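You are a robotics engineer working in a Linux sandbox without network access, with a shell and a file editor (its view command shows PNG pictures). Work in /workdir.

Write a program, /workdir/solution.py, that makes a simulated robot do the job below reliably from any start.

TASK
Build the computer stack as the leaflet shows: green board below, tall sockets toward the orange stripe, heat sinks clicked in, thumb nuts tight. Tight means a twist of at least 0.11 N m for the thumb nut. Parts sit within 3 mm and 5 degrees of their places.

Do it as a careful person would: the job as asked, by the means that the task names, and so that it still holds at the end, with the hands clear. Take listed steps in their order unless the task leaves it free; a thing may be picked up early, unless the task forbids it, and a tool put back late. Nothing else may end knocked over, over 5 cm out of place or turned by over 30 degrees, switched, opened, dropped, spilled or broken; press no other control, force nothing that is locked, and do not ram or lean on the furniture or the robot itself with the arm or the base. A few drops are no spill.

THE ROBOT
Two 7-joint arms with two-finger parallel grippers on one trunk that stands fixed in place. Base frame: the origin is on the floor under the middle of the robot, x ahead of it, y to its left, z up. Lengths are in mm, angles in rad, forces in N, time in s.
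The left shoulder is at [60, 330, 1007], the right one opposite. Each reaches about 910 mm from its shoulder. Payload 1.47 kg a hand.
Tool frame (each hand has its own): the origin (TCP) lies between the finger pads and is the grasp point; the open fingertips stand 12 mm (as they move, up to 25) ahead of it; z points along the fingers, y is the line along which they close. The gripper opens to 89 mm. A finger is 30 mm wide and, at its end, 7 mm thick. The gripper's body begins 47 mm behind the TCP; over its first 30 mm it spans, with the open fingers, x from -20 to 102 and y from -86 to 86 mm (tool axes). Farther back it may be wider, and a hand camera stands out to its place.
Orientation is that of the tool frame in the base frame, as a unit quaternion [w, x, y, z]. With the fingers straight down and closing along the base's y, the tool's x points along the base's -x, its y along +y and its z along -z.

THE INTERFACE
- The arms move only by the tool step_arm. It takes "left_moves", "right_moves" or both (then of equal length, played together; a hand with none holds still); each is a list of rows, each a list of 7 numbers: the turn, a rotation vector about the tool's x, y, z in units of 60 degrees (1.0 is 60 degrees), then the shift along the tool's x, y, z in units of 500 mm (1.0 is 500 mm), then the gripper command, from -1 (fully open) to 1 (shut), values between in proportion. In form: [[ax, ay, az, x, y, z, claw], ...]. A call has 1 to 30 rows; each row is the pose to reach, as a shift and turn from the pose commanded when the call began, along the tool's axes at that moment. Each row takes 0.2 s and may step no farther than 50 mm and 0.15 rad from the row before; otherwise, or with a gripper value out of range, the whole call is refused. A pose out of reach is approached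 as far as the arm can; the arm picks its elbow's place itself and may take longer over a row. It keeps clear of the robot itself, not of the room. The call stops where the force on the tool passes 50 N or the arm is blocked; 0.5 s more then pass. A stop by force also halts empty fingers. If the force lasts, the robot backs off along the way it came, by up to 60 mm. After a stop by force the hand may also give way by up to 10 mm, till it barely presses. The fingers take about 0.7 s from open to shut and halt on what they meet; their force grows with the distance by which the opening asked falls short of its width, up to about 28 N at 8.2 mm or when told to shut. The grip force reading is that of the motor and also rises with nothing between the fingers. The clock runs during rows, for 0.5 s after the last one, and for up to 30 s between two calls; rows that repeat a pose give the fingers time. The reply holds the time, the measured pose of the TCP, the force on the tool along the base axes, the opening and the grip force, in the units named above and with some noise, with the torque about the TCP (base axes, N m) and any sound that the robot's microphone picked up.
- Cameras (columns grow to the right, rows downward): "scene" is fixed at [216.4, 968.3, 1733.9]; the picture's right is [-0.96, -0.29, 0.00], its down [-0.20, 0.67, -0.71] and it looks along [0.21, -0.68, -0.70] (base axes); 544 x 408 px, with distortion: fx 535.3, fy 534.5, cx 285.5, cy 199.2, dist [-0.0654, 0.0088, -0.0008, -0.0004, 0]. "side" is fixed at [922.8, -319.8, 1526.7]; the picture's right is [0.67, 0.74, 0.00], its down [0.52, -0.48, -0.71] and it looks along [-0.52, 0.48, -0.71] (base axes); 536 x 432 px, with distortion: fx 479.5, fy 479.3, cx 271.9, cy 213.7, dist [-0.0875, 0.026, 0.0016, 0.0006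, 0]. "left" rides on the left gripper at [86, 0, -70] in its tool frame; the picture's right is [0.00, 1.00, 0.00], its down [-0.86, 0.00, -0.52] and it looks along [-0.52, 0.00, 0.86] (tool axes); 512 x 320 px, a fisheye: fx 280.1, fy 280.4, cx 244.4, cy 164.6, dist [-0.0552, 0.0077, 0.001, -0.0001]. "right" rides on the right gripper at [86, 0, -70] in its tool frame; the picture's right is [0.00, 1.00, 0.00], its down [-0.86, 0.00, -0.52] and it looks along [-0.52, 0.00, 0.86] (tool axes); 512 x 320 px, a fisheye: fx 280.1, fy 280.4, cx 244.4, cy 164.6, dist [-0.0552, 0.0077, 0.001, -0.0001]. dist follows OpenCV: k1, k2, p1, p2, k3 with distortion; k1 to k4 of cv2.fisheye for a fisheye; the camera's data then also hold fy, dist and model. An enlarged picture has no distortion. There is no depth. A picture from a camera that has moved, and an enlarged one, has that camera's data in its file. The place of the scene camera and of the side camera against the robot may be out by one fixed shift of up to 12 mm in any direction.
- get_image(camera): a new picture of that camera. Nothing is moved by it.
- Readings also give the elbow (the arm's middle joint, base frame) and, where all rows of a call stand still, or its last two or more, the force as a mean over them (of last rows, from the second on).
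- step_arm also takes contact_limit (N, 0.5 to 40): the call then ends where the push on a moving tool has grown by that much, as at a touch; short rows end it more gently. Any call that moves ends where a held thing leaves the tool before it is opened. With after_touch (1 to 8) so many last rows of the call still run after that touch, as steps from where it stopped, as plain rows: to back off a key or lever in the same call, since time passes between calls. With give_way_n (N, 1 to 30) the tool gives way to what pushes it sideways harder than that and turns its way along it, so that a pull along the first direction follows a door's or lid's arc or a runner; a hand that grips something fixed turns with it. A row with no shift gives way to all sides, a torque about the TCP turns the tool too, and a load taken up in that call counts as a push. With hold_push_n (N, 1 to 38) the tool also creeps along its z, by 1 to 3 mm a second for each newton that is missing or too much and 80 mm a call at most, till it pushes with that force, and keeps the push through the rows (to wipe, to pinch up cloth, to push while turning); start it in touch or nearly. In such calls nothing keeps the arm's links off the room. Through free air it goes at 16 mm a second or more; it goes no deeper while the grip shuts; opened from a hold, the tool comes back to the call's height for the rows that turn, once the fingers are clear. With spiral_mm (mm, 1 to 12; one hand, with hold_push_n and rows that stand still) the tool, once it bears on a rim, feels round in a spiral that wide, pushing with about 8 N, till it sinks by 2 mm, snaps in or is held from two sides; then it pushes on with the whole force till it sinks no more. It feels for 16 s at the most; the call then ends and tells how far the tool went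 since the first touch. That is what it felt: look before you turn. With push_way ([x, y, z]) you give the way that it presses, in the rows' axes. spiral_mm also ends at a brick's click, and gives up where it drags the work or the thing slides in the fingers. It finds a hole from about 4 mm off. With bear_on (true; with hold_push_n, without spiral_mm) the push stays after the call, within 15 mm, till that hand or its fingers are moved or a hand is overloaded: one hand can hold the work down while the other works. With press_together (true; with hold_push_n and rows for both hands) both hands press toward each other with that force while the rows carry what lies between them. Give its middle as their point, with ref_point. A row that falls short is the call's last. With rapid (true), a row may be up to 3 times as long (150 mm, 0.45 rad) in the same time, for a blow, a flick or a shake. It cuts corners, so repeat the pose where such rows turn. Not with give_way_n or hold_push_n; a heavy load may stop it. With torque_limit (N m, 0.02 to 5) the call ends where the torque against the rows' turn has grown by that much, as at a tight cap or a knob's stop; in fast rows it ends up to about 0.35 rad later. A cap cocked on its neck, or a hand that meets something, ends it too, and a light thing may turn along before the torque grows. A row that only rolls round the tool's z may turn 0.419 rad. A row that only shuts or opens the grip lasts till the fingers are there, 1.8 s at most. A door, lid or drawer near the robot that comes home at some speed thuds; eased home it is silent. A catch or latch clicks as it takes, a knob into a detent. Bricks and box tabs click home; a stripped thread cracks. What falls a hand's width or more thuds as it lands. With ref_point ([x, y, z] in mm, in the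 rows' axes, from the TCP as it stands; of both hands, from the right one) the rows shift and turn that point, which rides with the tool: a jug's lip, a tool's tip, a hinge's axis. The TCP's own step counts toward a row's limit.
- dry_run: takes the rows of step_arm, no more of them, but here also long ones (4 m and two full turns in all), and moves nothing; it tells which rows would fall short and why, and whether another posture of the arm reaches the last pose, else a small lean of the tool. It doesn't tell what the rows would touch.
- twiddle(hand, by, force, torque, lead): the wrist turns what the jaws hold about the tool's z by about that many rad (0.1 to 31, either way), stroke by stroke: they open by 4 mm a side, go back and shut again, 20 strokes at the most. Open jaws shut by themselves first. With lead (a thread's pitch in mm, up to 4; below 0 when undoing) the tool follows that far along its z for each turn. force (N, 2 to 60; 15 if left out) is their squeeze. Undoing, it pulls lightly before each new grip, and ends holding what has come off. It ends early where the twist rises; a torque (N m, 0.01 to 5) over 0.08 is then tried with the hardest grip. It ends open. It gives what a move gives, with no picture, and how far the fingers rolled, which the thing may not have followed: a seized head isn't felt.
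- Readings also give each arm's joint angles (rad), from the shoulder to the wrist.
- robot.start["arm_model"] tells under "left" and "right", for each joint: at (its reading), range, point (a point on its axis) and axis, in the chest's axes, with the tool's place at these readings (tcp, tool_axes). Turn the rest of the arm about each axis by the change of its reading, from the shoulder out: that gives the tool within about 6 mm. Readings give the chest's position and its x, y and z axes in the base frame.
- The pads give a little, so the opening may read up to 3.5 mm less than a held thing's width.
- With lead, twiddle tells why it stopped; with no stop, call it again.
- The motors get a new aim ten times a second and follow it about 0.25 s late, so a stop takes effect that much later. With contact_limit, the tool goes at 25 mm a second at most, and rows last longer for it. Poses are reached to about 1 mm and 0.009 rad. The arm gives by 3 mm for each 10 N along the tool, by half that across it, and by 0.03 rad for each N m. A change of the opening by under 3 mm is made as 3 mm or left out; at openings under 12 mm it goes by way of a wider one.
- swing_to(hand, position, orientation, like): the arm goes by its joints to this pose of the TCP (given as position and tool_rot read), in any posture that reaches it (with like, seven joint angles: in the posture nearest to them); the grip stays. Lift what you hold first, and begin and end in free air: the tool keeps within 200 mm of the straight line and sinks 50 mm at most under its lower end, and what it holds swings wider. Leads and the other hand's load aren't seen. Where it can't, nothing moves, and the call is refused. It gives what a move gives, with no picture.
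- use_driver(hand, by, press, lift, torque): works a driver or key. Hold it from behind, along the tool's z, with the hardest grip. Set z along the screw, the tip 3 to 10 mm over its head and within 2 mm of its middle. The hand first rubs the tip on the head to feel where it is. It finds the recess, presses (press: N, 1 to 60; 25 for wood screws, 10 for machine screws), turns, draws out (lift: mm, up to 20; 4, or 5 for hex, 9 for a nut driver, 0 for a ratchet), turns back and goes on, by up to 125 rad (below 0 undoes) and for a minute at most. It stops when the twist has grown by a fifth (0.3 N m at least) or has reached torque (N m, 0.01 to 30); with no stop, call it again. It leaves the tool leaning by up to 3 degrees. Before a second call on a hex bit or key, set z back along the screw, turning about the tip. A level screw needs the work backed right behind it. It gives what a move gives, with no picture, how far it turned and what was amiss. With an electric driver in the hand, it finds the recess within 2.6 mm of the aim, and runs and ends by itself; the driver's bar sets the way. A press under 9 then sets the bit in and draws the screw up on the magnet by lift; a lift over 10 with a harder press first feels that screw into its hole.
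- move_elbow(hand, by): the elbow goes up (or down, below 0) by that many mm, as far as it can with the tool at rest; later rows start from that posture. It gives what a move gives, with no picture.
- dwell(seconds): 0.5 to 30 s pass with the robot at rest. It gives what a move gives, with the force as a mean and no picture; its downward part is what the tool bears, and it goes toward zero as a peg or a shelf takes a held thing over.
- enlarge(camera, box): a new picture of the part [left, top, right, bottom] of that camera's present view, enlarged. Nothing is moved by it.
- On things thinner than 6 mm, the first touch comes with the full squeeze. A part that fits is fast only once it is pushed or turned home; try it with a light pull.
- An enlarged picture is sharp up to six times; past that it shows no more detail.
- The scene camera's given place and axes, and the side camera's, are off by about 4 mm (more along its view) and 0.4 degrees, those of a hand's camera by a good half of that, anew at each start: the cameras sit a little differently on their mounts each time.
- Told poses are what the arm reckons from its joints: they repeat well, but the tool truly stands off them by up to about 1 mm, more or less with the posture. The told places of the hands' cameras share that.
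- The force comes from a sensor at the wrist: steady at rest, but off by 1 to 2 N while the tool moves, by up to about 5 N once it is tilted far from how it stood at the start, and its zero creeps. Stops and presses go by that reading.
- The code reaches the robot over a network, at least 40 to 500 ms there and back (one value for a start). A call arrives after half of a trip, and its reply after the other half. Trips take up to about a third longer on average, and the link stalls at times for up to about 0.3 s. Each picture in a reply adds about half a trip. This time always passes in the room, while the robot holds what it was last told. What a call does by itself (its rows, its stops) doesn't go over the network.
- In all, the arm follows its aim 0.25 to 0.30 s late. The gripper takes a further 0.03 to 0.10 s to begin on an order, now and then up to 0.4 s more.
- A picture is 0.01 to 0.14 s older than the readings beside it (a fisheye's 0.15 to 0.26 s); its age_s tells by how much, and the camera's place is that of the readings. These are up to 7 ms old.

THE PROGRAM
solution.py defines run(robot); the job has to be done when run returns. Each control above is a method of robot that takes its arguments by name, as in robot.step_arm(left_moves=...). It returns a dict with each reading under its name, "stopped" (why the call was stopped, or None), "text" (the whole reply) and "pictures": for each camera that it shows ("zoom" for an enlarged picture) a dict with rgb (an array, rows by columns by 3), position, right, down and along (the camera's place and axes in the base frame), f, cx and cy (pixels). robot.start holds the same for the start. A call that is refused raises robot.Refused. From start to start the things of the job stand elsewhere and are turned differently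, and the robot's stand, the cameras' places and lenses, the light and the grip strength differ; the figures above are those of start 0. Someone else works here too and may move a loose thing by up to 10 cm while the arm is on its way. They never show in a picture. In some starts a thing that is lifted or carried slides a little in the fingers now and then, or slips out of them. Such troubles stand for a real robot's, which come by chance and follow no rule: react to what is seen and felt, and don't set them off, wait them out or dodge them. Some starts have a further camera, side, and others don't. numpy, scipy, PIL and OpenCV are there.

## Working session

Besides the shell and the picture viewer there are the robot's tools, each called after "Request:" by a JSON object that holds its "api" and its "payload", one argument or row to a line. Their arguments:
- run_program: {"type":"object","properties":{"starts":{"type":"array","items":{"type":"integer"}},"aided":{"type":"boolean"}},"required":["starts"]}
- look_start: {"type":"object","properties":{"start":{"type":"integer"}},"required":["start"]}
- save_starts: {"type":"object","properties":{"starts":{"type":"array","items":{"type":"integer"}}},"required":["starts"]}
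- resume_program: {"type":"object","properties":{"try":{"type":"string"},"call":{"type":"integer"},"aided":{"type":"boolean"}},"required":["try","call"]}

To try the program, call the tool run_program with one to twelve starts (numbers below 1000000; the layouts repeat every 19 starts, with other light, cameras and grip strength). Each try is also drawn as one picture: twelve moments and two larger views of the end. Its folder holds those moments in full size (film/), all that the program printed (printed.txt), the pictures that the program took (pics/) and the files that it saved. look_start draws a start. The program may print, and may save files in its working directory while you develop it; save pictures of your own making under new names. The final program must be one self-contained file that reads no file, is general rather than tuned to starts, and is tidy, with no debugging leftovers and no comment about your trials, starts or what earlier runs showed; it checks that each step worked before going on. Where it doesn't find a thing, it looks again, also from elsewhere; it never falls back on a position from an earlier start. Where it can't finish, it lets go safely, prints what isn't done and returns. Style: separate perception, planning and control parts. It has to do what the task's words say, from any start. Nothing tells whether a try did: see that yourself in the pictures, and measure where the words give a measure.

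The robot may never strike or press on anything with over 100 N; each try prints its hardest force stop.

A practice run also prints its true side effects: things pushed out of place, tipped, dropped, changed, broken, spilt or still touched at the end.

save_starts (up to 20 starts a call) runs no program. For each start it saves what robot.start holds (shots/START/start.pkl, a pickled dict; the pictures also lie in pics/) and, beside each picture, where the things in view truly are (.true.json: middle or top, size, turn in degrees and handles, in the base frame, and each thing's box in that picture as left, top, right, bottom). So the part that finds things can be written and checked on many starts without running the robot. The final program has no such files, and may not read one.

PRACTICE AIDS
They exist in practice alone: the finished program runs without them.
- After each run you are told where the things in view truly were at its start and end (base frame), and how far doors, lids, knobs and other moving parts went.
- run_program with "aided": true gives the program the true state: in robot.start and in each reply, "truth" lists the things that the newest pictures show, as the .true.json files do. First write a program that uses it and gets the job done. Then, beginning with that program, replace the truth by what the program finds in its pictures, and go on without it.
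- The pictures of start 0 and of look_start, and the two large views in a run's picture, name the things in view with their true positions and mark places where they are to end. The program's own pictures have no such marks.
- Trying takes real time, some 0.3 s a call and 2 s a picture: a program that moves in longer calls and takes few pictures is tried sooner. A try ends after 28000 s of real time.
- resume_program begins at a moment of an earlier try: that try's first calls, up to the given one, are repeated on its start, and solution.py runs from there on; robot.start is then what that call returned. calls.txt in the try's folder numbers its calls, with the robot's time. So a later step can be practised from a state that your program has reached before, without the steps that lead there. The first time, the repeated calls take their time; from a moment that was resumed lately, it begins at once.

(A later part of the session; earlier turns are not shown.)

Request:
{"api": "run_program", "payload": {
  "starts": [100,101,102,103,104,105,106,107,108,109]
}}

```text
start 100: the program ran to its end; ended at 1302 s after 529 calls; force stops 0; side effects: none; picture: runs/037_start100/film.png
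truly, at the start (base frame, mm): stack base middle [427.0, 32.0, 772.0], turned 26.0 degrees; green circuit board middle [346.0, 215.0, 765.0], turned -107.0 degrees; purple circuit board middle [441.0, 186.0, 765.0], turned -107.0 degrees; brass sleeve middle [348.0, -99.0, 763.0], turned -80.0 degrees; brass sleeve middle [392.0, -91.0, 763.0], turned -80.0 degrees; brass sleeve middle [435.0, -83.0, 763.0], turned -80.0 degrees; brass sleeve middle [478.0, -76.0, 763.0], turned -80.0 degrees; heat sink middle [293.0, 32.0, 748.0], turned 20.0 degrees; heat sink middle [544.0, 77.0, 748.0], turned 142.0 degrees; thumb nut middle [356.0, -144.0, 760.0], turned 100.0 degrees; thumb nut middle [400.0, -136.0, 760.0], turned 100.0 degrees; thumb nut middle [443.0, -129.0, 760.0], turned 100.0 degrees; thumb nut middle [486.0, -121.0, 760.0], turned 100.0 degrees; peg holder middle [417.0, -110.0, 748.0], turned -80.0 degrees; board rest middle [394.0, 201.0, 748.0], turned -107.0 degrees; folded orange t-shirt middle [345.0, 395.0, 771.0], turned -89.0 degrees
truly, at the end (base frame, mm): stack base middle [427.0, 32.0, 772.0], turned 26.0 degrees; green circuit board middle [429.0, 32.0, 770.0], turned 26.0 degrees; purple circuit board middle [429.0, 32.0, 801.0], turned 26.0 degrees; brass sleeve middle [452.0, 70.0, 779.0], turned -57.0 degrees; brass sleeve middle [473.0, 28.0, 779.0], turned -55.0 degrees; brass sleeve middle [403.0, -6.0, 778.0], turned -83.0 degrees; brass sleeve middle [382.0, 37.0, 779.0], turned -84.0 degrees; heat sink middle [428.0, 32.0, 773.0], turned 26.0 degrees; heat sink middle [428.0, 32.0, 805.0], turned -154.0 degrees; thumb nut middle [403.0, -6.0, 807.0], turned 58.0 degrees; thumb nut middle [382.0, 37.0, 807.0], turned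 100.0 degrees; thumb nut middle [473.0, 28.0, 807.0], turned 123.0 degrees; thumb nut middle [452.0, 71.0, 807.0], turned 92.0 degrees; folded orange t-shirt middle [345.0, 395.0, 771.0], turned -89.0 degrees; folded orange t-shirt middle [355.0, 399.0, 750.0], turned -91.0 degrees; orange t-shirt middle [327.0, 686.0, 766.0], its own corners (two of the hem, then the upper outer ends) [[310.0, 694.0, 741.0], [344.0, 636.0, 741.0], [366.0, 599.0, 745.0], [261.0, 759.0, 741.0]], the middle of its top edge [328.0, 571.0, 741.0], 24% lying open
thumb nut 2: it turns too hard, or the strokes slip, at about 0.14 N m

start 101: the program ran to its end; ended at 1313 s after 542 calls; force stops 0; side effects: none; picture: runs/037_start101/film.png
truly, at the start (base frame, mm): stack base middle [327.0, 29.0, 772.0], turned -158.0 degrees; green circuit board middle [350.0, 220.0, 765.0], turned -90.0 degrees; purple circuit board middle [450.0, 221.0, 765.0], turned -90.0 degrees; brass sleeve middle [467.0, 41.0, 763.0], turned -111.0 degrees; brass sleeve middle [508.0, 26.0, 763.0], turned -111.0 degrees; brass sleeve middle [549.0, 10.0, 763.0], turned -111.0 degrees; brass sleeve middle [590.0, -6.0, 763.0], turned -111.0 degrees; heat sink middle [473.0, -128.0, 748.0], turned 68.0 degrees; heat sink middle [541.0, 215.0, 748.0], turned 65.0 degrees; thumb nut middle [450.0, -1.0, 760.0], turned 69.0 degrees; thumb nut middle [492.0, -17.0, 760.0], turned 69.0 degrees; thumb nut middle [533.0, -33.0, 760.0], turned 69.0 degrees; thumb nut middle [574.0, -49.0, 760.0], turned 69.0 degrees; board rest middle [400.0, 221.0, 748.0], turned -90.0 degrees; folded orange t-shirt middle [395.0, 395.0, 771.0], turned -89.0 degrees; folded orange t-shirt middle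 [405.0, 400.0, 750.0], turned -91.0 degrees
truly, at the end (base frame, mm): stack base middle [327.0, 31.0, 772.0], turned -157.0 degrees; green circuit board middle [327.0, 30.0, 770.0], turned -157.0 degrees; purple circuit board middle [327.0, 30.0, 801.0], turned -157.0 degrees; brass sleeve middle [300.0, -6.0, 779.0], turned -117.0 degrees; brass sleeve middle [373.0, 23.0, 779.0], turned -118.0 degrees; brass sleeve middle [354.0, 68.0, 779.0], turned -117.0 degrees; brass sleeve middle [281.0, 37.0, 779.0], turned -119.0 degrees; heat sink middle [328.0, 30.0, 773.0], turned 113.0 degrees; heat sink middle [328.0, 30.0, 805.0], turned 23.0 degrees; thumb nut middle [372.0, 24.0, 807.0], turned 74.0 degrees; thumb nut middle [354.0, 68.0, 807.0], turned 94.0 degrees; thumb nut middle [300.0, -7.0, 807.0], turned 83.0 degrees; thumb nut middle [282.0, 38.0, 807.0], turned 81.0 degrees; folded orange t-shirt middle [395.0, 395.0, 771.0], turned -89.0 degrees; folded orange t-shirt middle [405.0, 400.0, 750.0], turned -91.0 degrees; orange t-shirt middle [377.0, 686.0, 766.0], its own corners (two of the hem, then the upper outer ends) [[360.0, 694.0, 741.0], [394.0, 636.0, 741.0], [416.0, 599.0, 745.0], [311.0, 759.0, 741.0]], the middle of its top edge [378.0, 571.0, 741.0], 24% lying open

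start 102: the program ran to its end; ended at 1421 s after 610 calls; force stops 0; side effects: none; picture: runs/037_start102/film.png
truly, at the start (base frame, mm): stack base middle [433.0, 99.0, 772.0], turned -40.0 degrees; green circuit board middle [347.0, 244.0, 765.0], turned -83.0 degrees; purple circuit board middle [446.0, 256.0, 765.0], turned -83.0 degrees; brass sleeve middle [302.0, -39.0, 763.0], turned -80.0 degrees; brass sleeve middle [345.0, -31.0, 763.0], turned -80.0 degrees; brass sleeve middle [388.0, -24.0, 763.0], turned -80.0 degrees; brass sleeve middle [431.0, -16.0, 763.0], turned -80.0 degrees; heat sink middle [514.0, -62.0, 748.0], turned -16.0 degrees; heat sink middle [541.0, 255.0, 748.0], turned 51.0 degrees; thumb nut middle [310.0, -85.0, 760.0], turned 100.0 degrees; thumb nut middle [353.0, -77.0, 760.0], turned 100.0 degrees; thumb nut middle [396.0, -69.0, 760.0], turned 100.0 degrees; thumb nut middle [440.0, -61.0, 760.0], turned 100.0 degrees; board rest middle [397.0, 251.0, 748.0], turned -83.0 degrees; folded orange t-shirt middle [345.0, 445.0, 771.0], turned -89.0 degrees; peg holder middle [371.0, -50.0, 748.0], turned -80.0 degrees
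truly, at the end (base frame, mm): stack base middle [433.0, 98.0, 772.0], turned -41.0 degrees; green circuit board middle [434.0, 98.0, 770.0], turned -41.0 degrees; purple circuit board middle [434.0, 98.0, 801.0], turned -41.0 degrees; brass sleeve middle [419.0, 142.0, 779.0], turned -61.0 degrees; brass sleeve middle [479.0, 91.0, 779.0], turned -61.0 degrees; brass sleeve middle [388.0, 106.0, 779.0], turned -62.0 degrees; brass sleeve middle [447.0, 55.0, 779.0], turned -63.0 degrees; heat sink middle [433.0, 98.0, 805.0], turned -41.0 degrees; heat sink middle [434.0, 98.0, 773.0], turned 49.0 degrees; thumb nut middle [447.0, 55.0, 807.0], turned 105.0 degrees; thumb nut middle [419.0, 142.0, 807.0], turned 72.0 degrees; thumb nut middle [388.0, 106.0, 807.0], turned 90.0 degrees; thumb nut middle [478.0, 91.0, 807.0], turned 139.0 degrees; folded orange t-shirt middle [345.0, 445.0, 771.0], turned -89.0 degrees; folded orange t-shirt middle [355.0, 449.0, 750.0], turned -91.0 degrees; board rest middle [397.0, 251.0, 748.0], turned -83.0 degrees
lower heat sink: the heat sink is not where it was
sleeve 4: stopped in row 1 (left hand): the held thing left the tool; the commanded pose is now the measured one

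start 103: the program ran to its end; ended at 1320 s after 546 calls; force stops 0; side effects: none; picture: runs/037_start103/film.png
truly, at the start (base frame, mm): stack base middle [335.0, 100.0, 772.0], turned 111.0 degrees; green circuit board middle [308.0, 254.0, 765.0], turned -96.0 degrees; purple circuit board middle [407.0, 243.0, 765.0], turned -96.0 degrees; brass sleeve middle [298.0, -55.0, 763.0], turned -83.0 degrees; brass sleeve middle [341.0, -50.0, 763.0], turned -83.0 degrees; brass sleeve middle [385.0, -44.0, 763.0], turned -83.0 degrees; brass sleeve middle [429.0, -39.0, 763.0], turned -83.0 degrees; heat sink middle [531.0, 155.0, 748.0], turned -33.0 degrees; heat sink middle [513.0, -17.0, 748.0], turned -72.0 degrees; thumb nut middle [303.0, -100.0, 760.0], turned 97.0 degrees; thumb nut middle [347.0, -95.0, 760.0], turned 97.0 degrees; thumb nut middle [390.0, -90.0, 760.0], turned 97.0 degrees; thumb nut middle [434.0, -85.0, 760.0], turned 97.0 degrees; board rest middle [358.0, 249.0, 748.0], turned -96.0 degrees; peg holder middle [366.0, -70.0, 748.0], turned -83.0 degrees; stack leaflet middle [728.0, 149.0, 873.0], turned -94.0 degrees
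truly, at the end (base frame, mm): stack base middle [334.0, 101.0, 772.0], turned 111.0 degrees; green circuit board middle [334.0, 101.0, 770.0], turned 111.0 degrees; purple circuit board middle [334.0, 101.0, 801.0], turned 111.0 degrees; brass sleeve middle [298.0, 129.0, 779.0], turned -62.0 degrees; brass sleeve middle [325.0, 56.0, 779.0], turned -62.0 degrees; brass sleeve middle [370.0, 72.0, 779.0], turned -62.0 degrees; brass sleeve middle [342.0, 145.0, 779.0], turned -62.0 degrees; heat sink middle [334.0, 101.0, 773.0], turned -69.0 degrees; heat sink middle [334.0, 100.0, 805.0], turned -69.0 degrees; thumb nut middle [325.0, 56.0, 807.0], turned 96.0 degrees; thumb nut middle [342.0, 146.0, 807.0], turned 106.0 degrees; thumb nut middle [370.0, 73.0, 807.0], turned 59.0 degrees; thumb nut middle [297.0, 129.0, 807.0], turned 108.0 degrees; folded orange t-shirt middle [345.0, 445.0, 771.0], turned -89.0 degrees; folded orange t-shirt middle [355.0, 449.0, 750.0], turned -91.0 degrees; board rest middle [358.0, 249.0, 748.0], turned -96.0 degrees

start 104: the program ran to its end; ended at 1536 s after 643 calls; force stops 0; side effects: none; picture: runs/037_start104/film.png
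truly, at the start (base frame, mm): stack base middle [597.0, 108.0, 772.0], turned 142.0 degrees; green circuit board middle [752.0, 148.0, 765.0], turned -122.0 degrees; purple circuit board middle [837.0, 94.0, 765.0], turned -122.0 degrees; brass sleeve middle [496.0, 23.0, 763.0], turned -126.0 degrees; brass sleeve middle [531.0, -3.0, 763.0], turned -126.0 degrees; brass sleeve middle [567.0, -29.0, 763.0], turned -126.0 degrees; brass sleeve middle [602.0, -55.0, 763.0], turned -126.0 degrees; heat sink middle [734.0, 37.0, 748.0], turned -102.0 degrees; heat sink middle [755.0, -20.0, 748.0], turned -111.0 degrees; thumb nut middle [468.0, -15.0, 760.0], turned 54.0 degrees; thumb nut middle [504.0, -41.0, 760.0], turned 54.0 degrees; thumb nut middle [540.0, -67.0, 760.0], turned 54.0 degrees; thumb nut middle [575.0, -92.0, 760.0], turned 54.0 degrees; peg holder middle [535.0, -35.0, 748.0], turned -126.0 degrees; board rest middle [795.0, 121.0, 748.0], turned -122.0 degrees; folded orange t-shirt middle [842.0, 354.0, 771.0], turned -134.0 degrees
truly, at the end (base frame, mm): stack base middle [596.0, 107.0, 772.0], turned 142.0 degrees; green circuit board middle [596.0, 107.0, 770.0], turned 142.0 degrees; purple circuit board middle [596.0, 107.0, 801.0], turned 142.0 degrees; brass sleeve middle [551.0, 112.0, 779.0], turned -105.0 degrees; brass sleeve middle [613.0, 64.0, 779.0], turned -135.0 degrees; brass sleeve middle [580.0, 150.0, 779.0], turned -105.0 degrees; brass sleeve middle [641.0, 102.0, 778.0], turned -105.0 degrees; heat sink middle [596.0, 106.0, 773.0], turned -128.0 degrees; heat sink middle [596.0, 107.0, 805.0], turned -128.0 degrees; thumb nut middle [551.0, 112.0, 807.0], turned 44.0 degrees; thumb nut middle [642.0, 102.0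, 807.0], turned 3.0 degrees; thumb nut middle [612.0, 64.0, 807.0], turned 46.0 degrees; thumb nut middle [580.0, 150.0, 807.0], turned 74.0 degrees
purple board: the purple board is not where it was
thumb nut 1: stopped in row 6 (left hand): the held thing left the tool; the commanded pose is now the measured one

start 105: the program ran to its end; ended at 1364 s after 518 calls; force stops 0; side effects: none; picture: runs/037_start105/film.png
truly, at the start (base frame, mm): stack base middle [535.0, 43.0, 772.0], turned -128.0 degrees; green circuit board middle [586.0, 186.0, 765.0], turned -126.0 degrees; purple circuit board middle [667.0, 127.0, 765.0], turned -126.0 degrees; brass sleeve middle [392.0, 33.0, 763.0], turned -132.0 degrees; brass sleeve middle [424.0, 3.0, 763.0], turned -132.0 degrees; brass sleeve middle [456.0, -27.0, 763.0], turned -132.0 degrees; brass sleeve middle [489.0, -56.0, 763.0], turned -132.0 degrees; heat sink middle [516.0, -133.0, 748.0], turned 42.0 degrees; heat sink middle [569.0, -81.0, 748.0], turned -160.0 degrees; thumb nut middle [360.0, -1.0, 760.0], turned 48.0 degrees; thumb nut middle [393.0, -31.0, 760.0], turned 48.0 degrees; thumb nut middle [425.0, -61.0, 760.0], turned 48.0 degrees; thumb nut middle [458.0, -90.0, 760.0], turned 48.0 degrees; peg holder middle [425.0, -29.0, 748.0], turned -132.0 degrees; board rest middle [627.0, 157.0, 748.0], turned -126.0 degrees
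truly, at the end (base frame, mm): stack base middle [535.0, 43.0, 772.0], turned -128.0 degrees; green circuit board middle [535.0, 41.0, 770.0], turned -128.0 degrees; purple circuit board middle [535.0, 42.0, 801.0], turned -128.0 degrees; brass sleeve middle [492.0, 26.0, 779.0], turned -141.0 degrees; brass sleeve middle [530.0, -3.0, 779.0], turned -142.0 degrees; brass sleeve middle [578.0, 59.0, 779.0], turned -107.0 degrees; brass sleeve middle [541.0, 87.0, 778.0], turned -109.0 degrees; heat sink middle [536.0, 43.0, 805.0], turned 52.0 degrees; heat sink middle [535.0, 41.0, 773.0], turned -128.0 degrees; thumb nut middle [540.0, 88.0, 807.0], turned -57.0 degrees; thumb nut middle [530.0, -3.0, 807.0], turned 57.0 degrees; thumb nut middle [492.0, 27.0, 807.0], turned 55.0 degrees; thumb nut middle [578.0, 58.0, 807.0], turned 70.0 degrees

start 106: the program ran to its end; ended at 1289 s after 528 calls; force stops 0; side effects: none; picture: runs/037_start106/film.png
truly, at the start (base frame, mm): stack base middle [387.0, 100.0, 772.0], turned 88.0 degrees; green circuit board middle [296.0, 252.0, 765.0], turned -92.0 degrees; purple circuit board middle [396.0, 249.0, 765.0], turned -92.0 degrees; brass sleeve middle [348.0, -57.0, 763.0], turned -87.0 degrees; brass sleeve middle [392.0, -55.0, 763.0], turned -87.0 degrees; brass sleeve middle [436.0, -52.0, 763.0], turned -87.0 degrees; brass sleeve middle [480.0, -50.0, 763.0], turned -87.0 degrees; heat sink middle [497.0, 89.0, 748.0], turned 177.0 degrees; heat sink middle [553.0, -9.0, 748.0], turned 74.0 degrees; thumb nut middle [351.0, -103.0, 760.0], turned 93.0 degrees; thumb nut middle [395.0, -101.0, 760.0], turned 93.0 degrees; thumb nut middle [439.0, -98.0, 760.0], turned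 93.0 degrees; thumb nut middle [483.0, -95.0, 760.0], turned 93.0 degrees; peg holder middle [415.0, -76.0, 748.0], turned -87.0 degrees; board rest middle [346.0, 251.0, 748.0], turned -92.0 degrees; stack leaflet middle [746.0, 114.0, 873.0], turned -89.0 degrees
truly, at the end (base frame, mm): stack base middle [387.0, 101.0, 772.0], turned 89.0 degrees; green circuit board middle [388.0, 101.0, 770.0], turned 89.0 degrees; purple circuit board middle [387.0, 101.0, 801.0], turned 89.0 degrees; brass sleeve middle [364.0, 140.0, 779.0], turned -54.0 degrees; brass sleeve middle [412.0, 139.0, 779.0], turned -57.0 degrees; brass sleeve middle [410.0, 62.0, 779.0], turned -99.0 degrees; brass sleeve middle [362.0, 62.0, 779.0], turned -95.0 degrees; heat sink middle [388.0, 100.0, 773.0], turned 179.0 degrees; heat sink middle [387.0, 100.0, 805.0], turned 89.0 degrees; thumb nut middle [410.0, 62.0, 807.0], turned 96.0 degrees; thumb nut middle [362.0, 63.0, 807.0], turned 63.0 degrees; thumb nut middle [412.0, 140.0, 807.0], turned 127.0 degrees; thumb nut middle [364.0, 141.0, 807.0], turned 72.0 degrees; folded orange t-shirt middle [395.0, 445.0, 771.0], turned -89.0 degrees; folded orange t-shirt middle [405.0, 450.0, 750.0], turned -91.0 degrees; board rest middle [346.0, 251.0, 748.0], turned -92.0 degrees

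start 107: the program ran to its end; ended at 1394 s after 557 calls; force stops 0; side effects: none; picture: runs/037_start107/film.png
truly, at the start (base frame, mm): stack base middle [522.0, 56.0, 772.0], turned -96.0 degrees; green circuit board middle [590.0, 198.0, 765.0], turned -139.0 degrees; purple circuit board middle [656.0, 123.0, 765.0], turned -139.0 degrees; brass sleeve middle [377.0, 26.0, 763.0], turned -154.0 degrees; brass sleeve middle [396.0, -14.0, 763.0], turned -154.0 degrees; brass sleeve middle [416.0, -53.0, 763.0], turned -154.0 degrees; brass sleeve middle [435.0, -93.0, 763.0], turned -154.0 degrees; heat sink middle [686.0, -52.0, 748.0], turned -128.0 degrees; heat sink middle [623.0, -95.0, 748.0], turned -91.0 degrees; thumb nut middle [335.0, 6.0, 760.0], turned 26.0 degrees; thumb nut middle [355.0, -34.0, 760.0], turned 26.0 degrees; thumb nut middle [374.0, -73.0, 760.0], turned 26.0 degrees; thumb nut middle [394.0, -113.0, 760.0], turned 26.0 degrees; peg holder middle [385.0, -44.0, 748.0], turned -154.0 degrees; board rest middle [623.0, 161.0, 748.0], turned -139.0 degrees
truly, at the end (base frame, mm): stack base middle [523.0, 56.0, 772.0], turned -96.0 degrees; green circuit board middle [524.0, 56.0, 770.0], turned -96.0 degrees; purple circuit board middle [523.0, 56.0, 801.0], turned -96.0 degrees; brass sleeve middle [550.0, 92.0, 779.0], turned -156.0 degrees; brass sleeve middle [496.0, 19.0, 779.0], turned -160.0 degrees; brass sleeve middle [543.0, 15.0, 779.0], turned -159.0 degrees; brass sleeve middle [502.0, 96.0, 779.0], turned -150.0 degrees; heat sink middle [524.0, 56.0, 805.0], turned -96.0 degrees; heat sink middle [524.0, 56.0, 773.0], turned -96.0 degrees; thumb nut middle [503.0, 97.0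, 807.0], turned -37.0 degrees; thumb nut middle [495.0, 19.0, 807.0], turned -11.0 degrees; thumb nut middle [550.0, 92.0, 807.0], turned 20.0 degrees; thumb nut middle [543.0, 14.0, 807.0], turned -15.0 degrees

start 108: the program ran to its end; ended at 1484 s after 644 calls; force stops 0; side effects: none; picture: runs/037_start108/film.png
truly, at the start (base frame, mm): stack base middle [430.0, 59.0, 772.0], turned -134.0 degrees; green circuit board middle [409.0, 210.0, 765.0], turned -96.0 degrees; purple circuit board middle [509.0, 200.0, 765.0], turned -96.0 degrees; brass sleeve middle [401.0, -64.0, 763.0], turned -93.0 degrees; brass sleeve middle [445.0, -66.0, 763.0], turned -93.0 degrees; brass sleeve middle [489.0, -68.0, 763.0], turned -93.0 degrees; brass sleeve middle [533.0, -70.0, 763.0], turned -93.0 degrees; heat sink middle [613.0, 102.0, 748.0], turned 37.0 degrees; heat sink middle [626.0, -160.0, 748.0], turned 65.0 degrees; thumb nut middle [399.0, -110.0, 760.0], turned 87.0 degrees; thumb nut middle [443.0, -112.0, 760.0], turned 87.0 degrees; thumb nut middle [487.0, -114.0, 760.0], turned 87.0 degrees; thumb nut middle [531.0, -116.0, 760.0], turned 87.0 degrees; board rest middle [459.0, 205.0, 748.0], turned -96.0 degrees; peg holder middle [466.0, -90.0, 748.0], turned -93.0 degrees; folded orange t-shirt middle [445.0, 395.0, 771.0], turned -89.0 degrees
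truly, at the end (base frame, mm): stack base middle [429.0, 58.0, 772.0], turned -134.0 degrees; green circuit board middle [430.0, 58.0, 770.0], turned -134.0 degrees; purple circuit board middle [429.0, 58.0, 801.0], turned -134.0 degrees; brass sleeve middle [419.0, 14.0, 779.0], turned -69.0 degrees; brass sleeve middle [473.0, 70.0, 779.0], turned -66.0 degrees; brass sleeve middle [385.0, 47.0, 779.0], turned -112.0 degrees; brass sleeve middle [439.0, 103.0, 778.0], turned -79.0 degrees; heat sink middle [430.0, 58.0, 773.0], turned 46.0 degrees; heat sink middle [429.0, 59.0, 805.0], turned -134.0 degrees; thumb nut middle [439.0, 103.0, 807.0], turned 35.0 degrees; thumb nut middle [419.0, 14.0, 807.0], turned 85.0 degrees; thumb nut middle [473.0, 70.0, 807.0], turned 74.0 degrees; thumb nut middle [384.0, 47.0, 807.0], turned 90.0 degrees; folded orange t-shirt middle [445.0, 395.0, 771.0], turned -89.0 degrees; folded orange t-shirt middle [455.0, 400.0, 750.0], turned -91.0 degrees; orange t-shirt middle [427.0, 686.0, 766.0], its own corners (two of the hem, then the upper outer ends) [[410.0, 694.0, 741.0], [444.0, 636.0, 741.0], [466.0, 599.0, 745.0], [361.0, 759.0, 741.0]], the middle of its top edge [428.0, 571.0, 741.0], 24% lying open
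upper heat sink: the heat sink is not where it was

start 109: the program ran to its end; ended at 1306 s after 538 calls; force stops 0; side effects: none; picture: runs/037_start109/film.png
truly, at the start (base frame, mm): stack base middle [374.0, 101.0, 772.0], turned 35.0 degrees; green circuit board middle [338.0, 245.0, 765.0], turned -81.0 degrees; purple circuit board middle [437.0, 261.0, 765.0], turned -81.0 degrees; brass sleeve middle [313.0, -26.0, 763.0], turned -99.0 degrees; brass sleeve middle [356.0, -32.0, 763.0], turned -99.0 degrees; brass sleeve middle [400.0, -39.0, 763.0], turned -99.0 degrees; brass sleeve middle [443.0, -45.0, 763.0], turned -99.0 degrees; heat sink middle [513.0, 42.0, 748.0], turned 101.0 degrees; heat sink middle [570.0, 75.0, 748.0], turned -162.0 degrees; thumb nut middle [306.0, -71.0, 760.0], turned 81.0 degrees; thumb nut middle [349.0, -78.0, 760.0], turned 81.0 degrees; thumb nut middle [393.0, -84.0, 760.0], turned 81.0 degrees; thumb nut middle [436.0, -91.0, 760.0], turned 81.0 degrees; board rest middle [387.0, 254.0, 748.0], turned -81.0 degrees; peg holder middle [374.0, -58.0, 748.0], turned -99.0 degrees; folded orange t-shirt middle [395.0, 445.0, 771.0], turned -89.0 degrees
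truly, at the end (base frame, mm): stack base middle [375.0, 102.0, 772.0], turned 34.0 degrees; green circuit board middle [376.0, 102.0, 770.0], turned 34.0 degrees; purple circuit board middle [375.0, 101.0, 801.0], turned 33.0 degrees; brass sleeve middle [394.0, 143.0, 778.0], turned -65.0 degrees; brass sleeve middle [329.0, 100.0, 779.0], turned -94.0 degrees; brass sleeve middle [356.0, 60.0, 779.0], turned -92.0 degrees; brass sleeve middle [420.0, 104.0, 779.0], turned -95.0 degrees; heat sink middle [374.0, 101.0, 805.0], turned 123.0 degrees; heat sink middle [376.0, 101.0, 773.0], turned -146.0 degrees; thumb nut middle [420.0, 103.0, 807.0], turned 100.0 degrees; thumb nut middle [329.0, 100.0, 807.0], turned 86.0 degrees; thumb nut middle [355.0, 60.0, 807.0], turned 91.0 degrees; thumb nut middle [394.0, 143.0, 807.0], turned -143.0 degrees; folded orange t-shirt middle [395.0, 445.0, 771.0], turned -89.0 degrees; folded orange t-shirt middle [405.0, 450.0, 750.0], turned -91.0 degrees; board rest middle [387.0, 254.0, 748.0], turned -81.0 degrees
```

View /workdir/runs/037_start104/film.png

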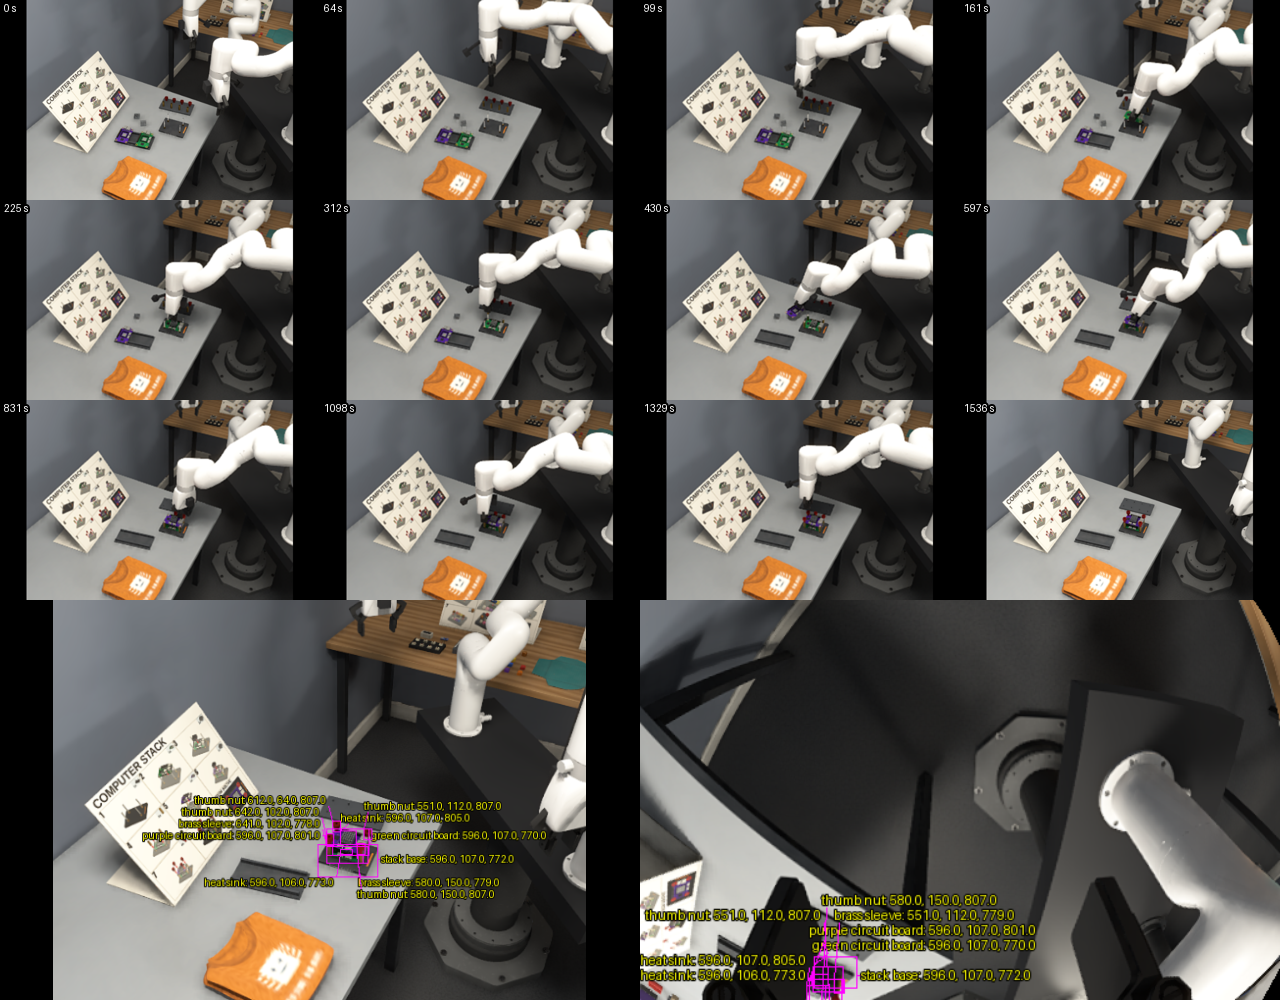

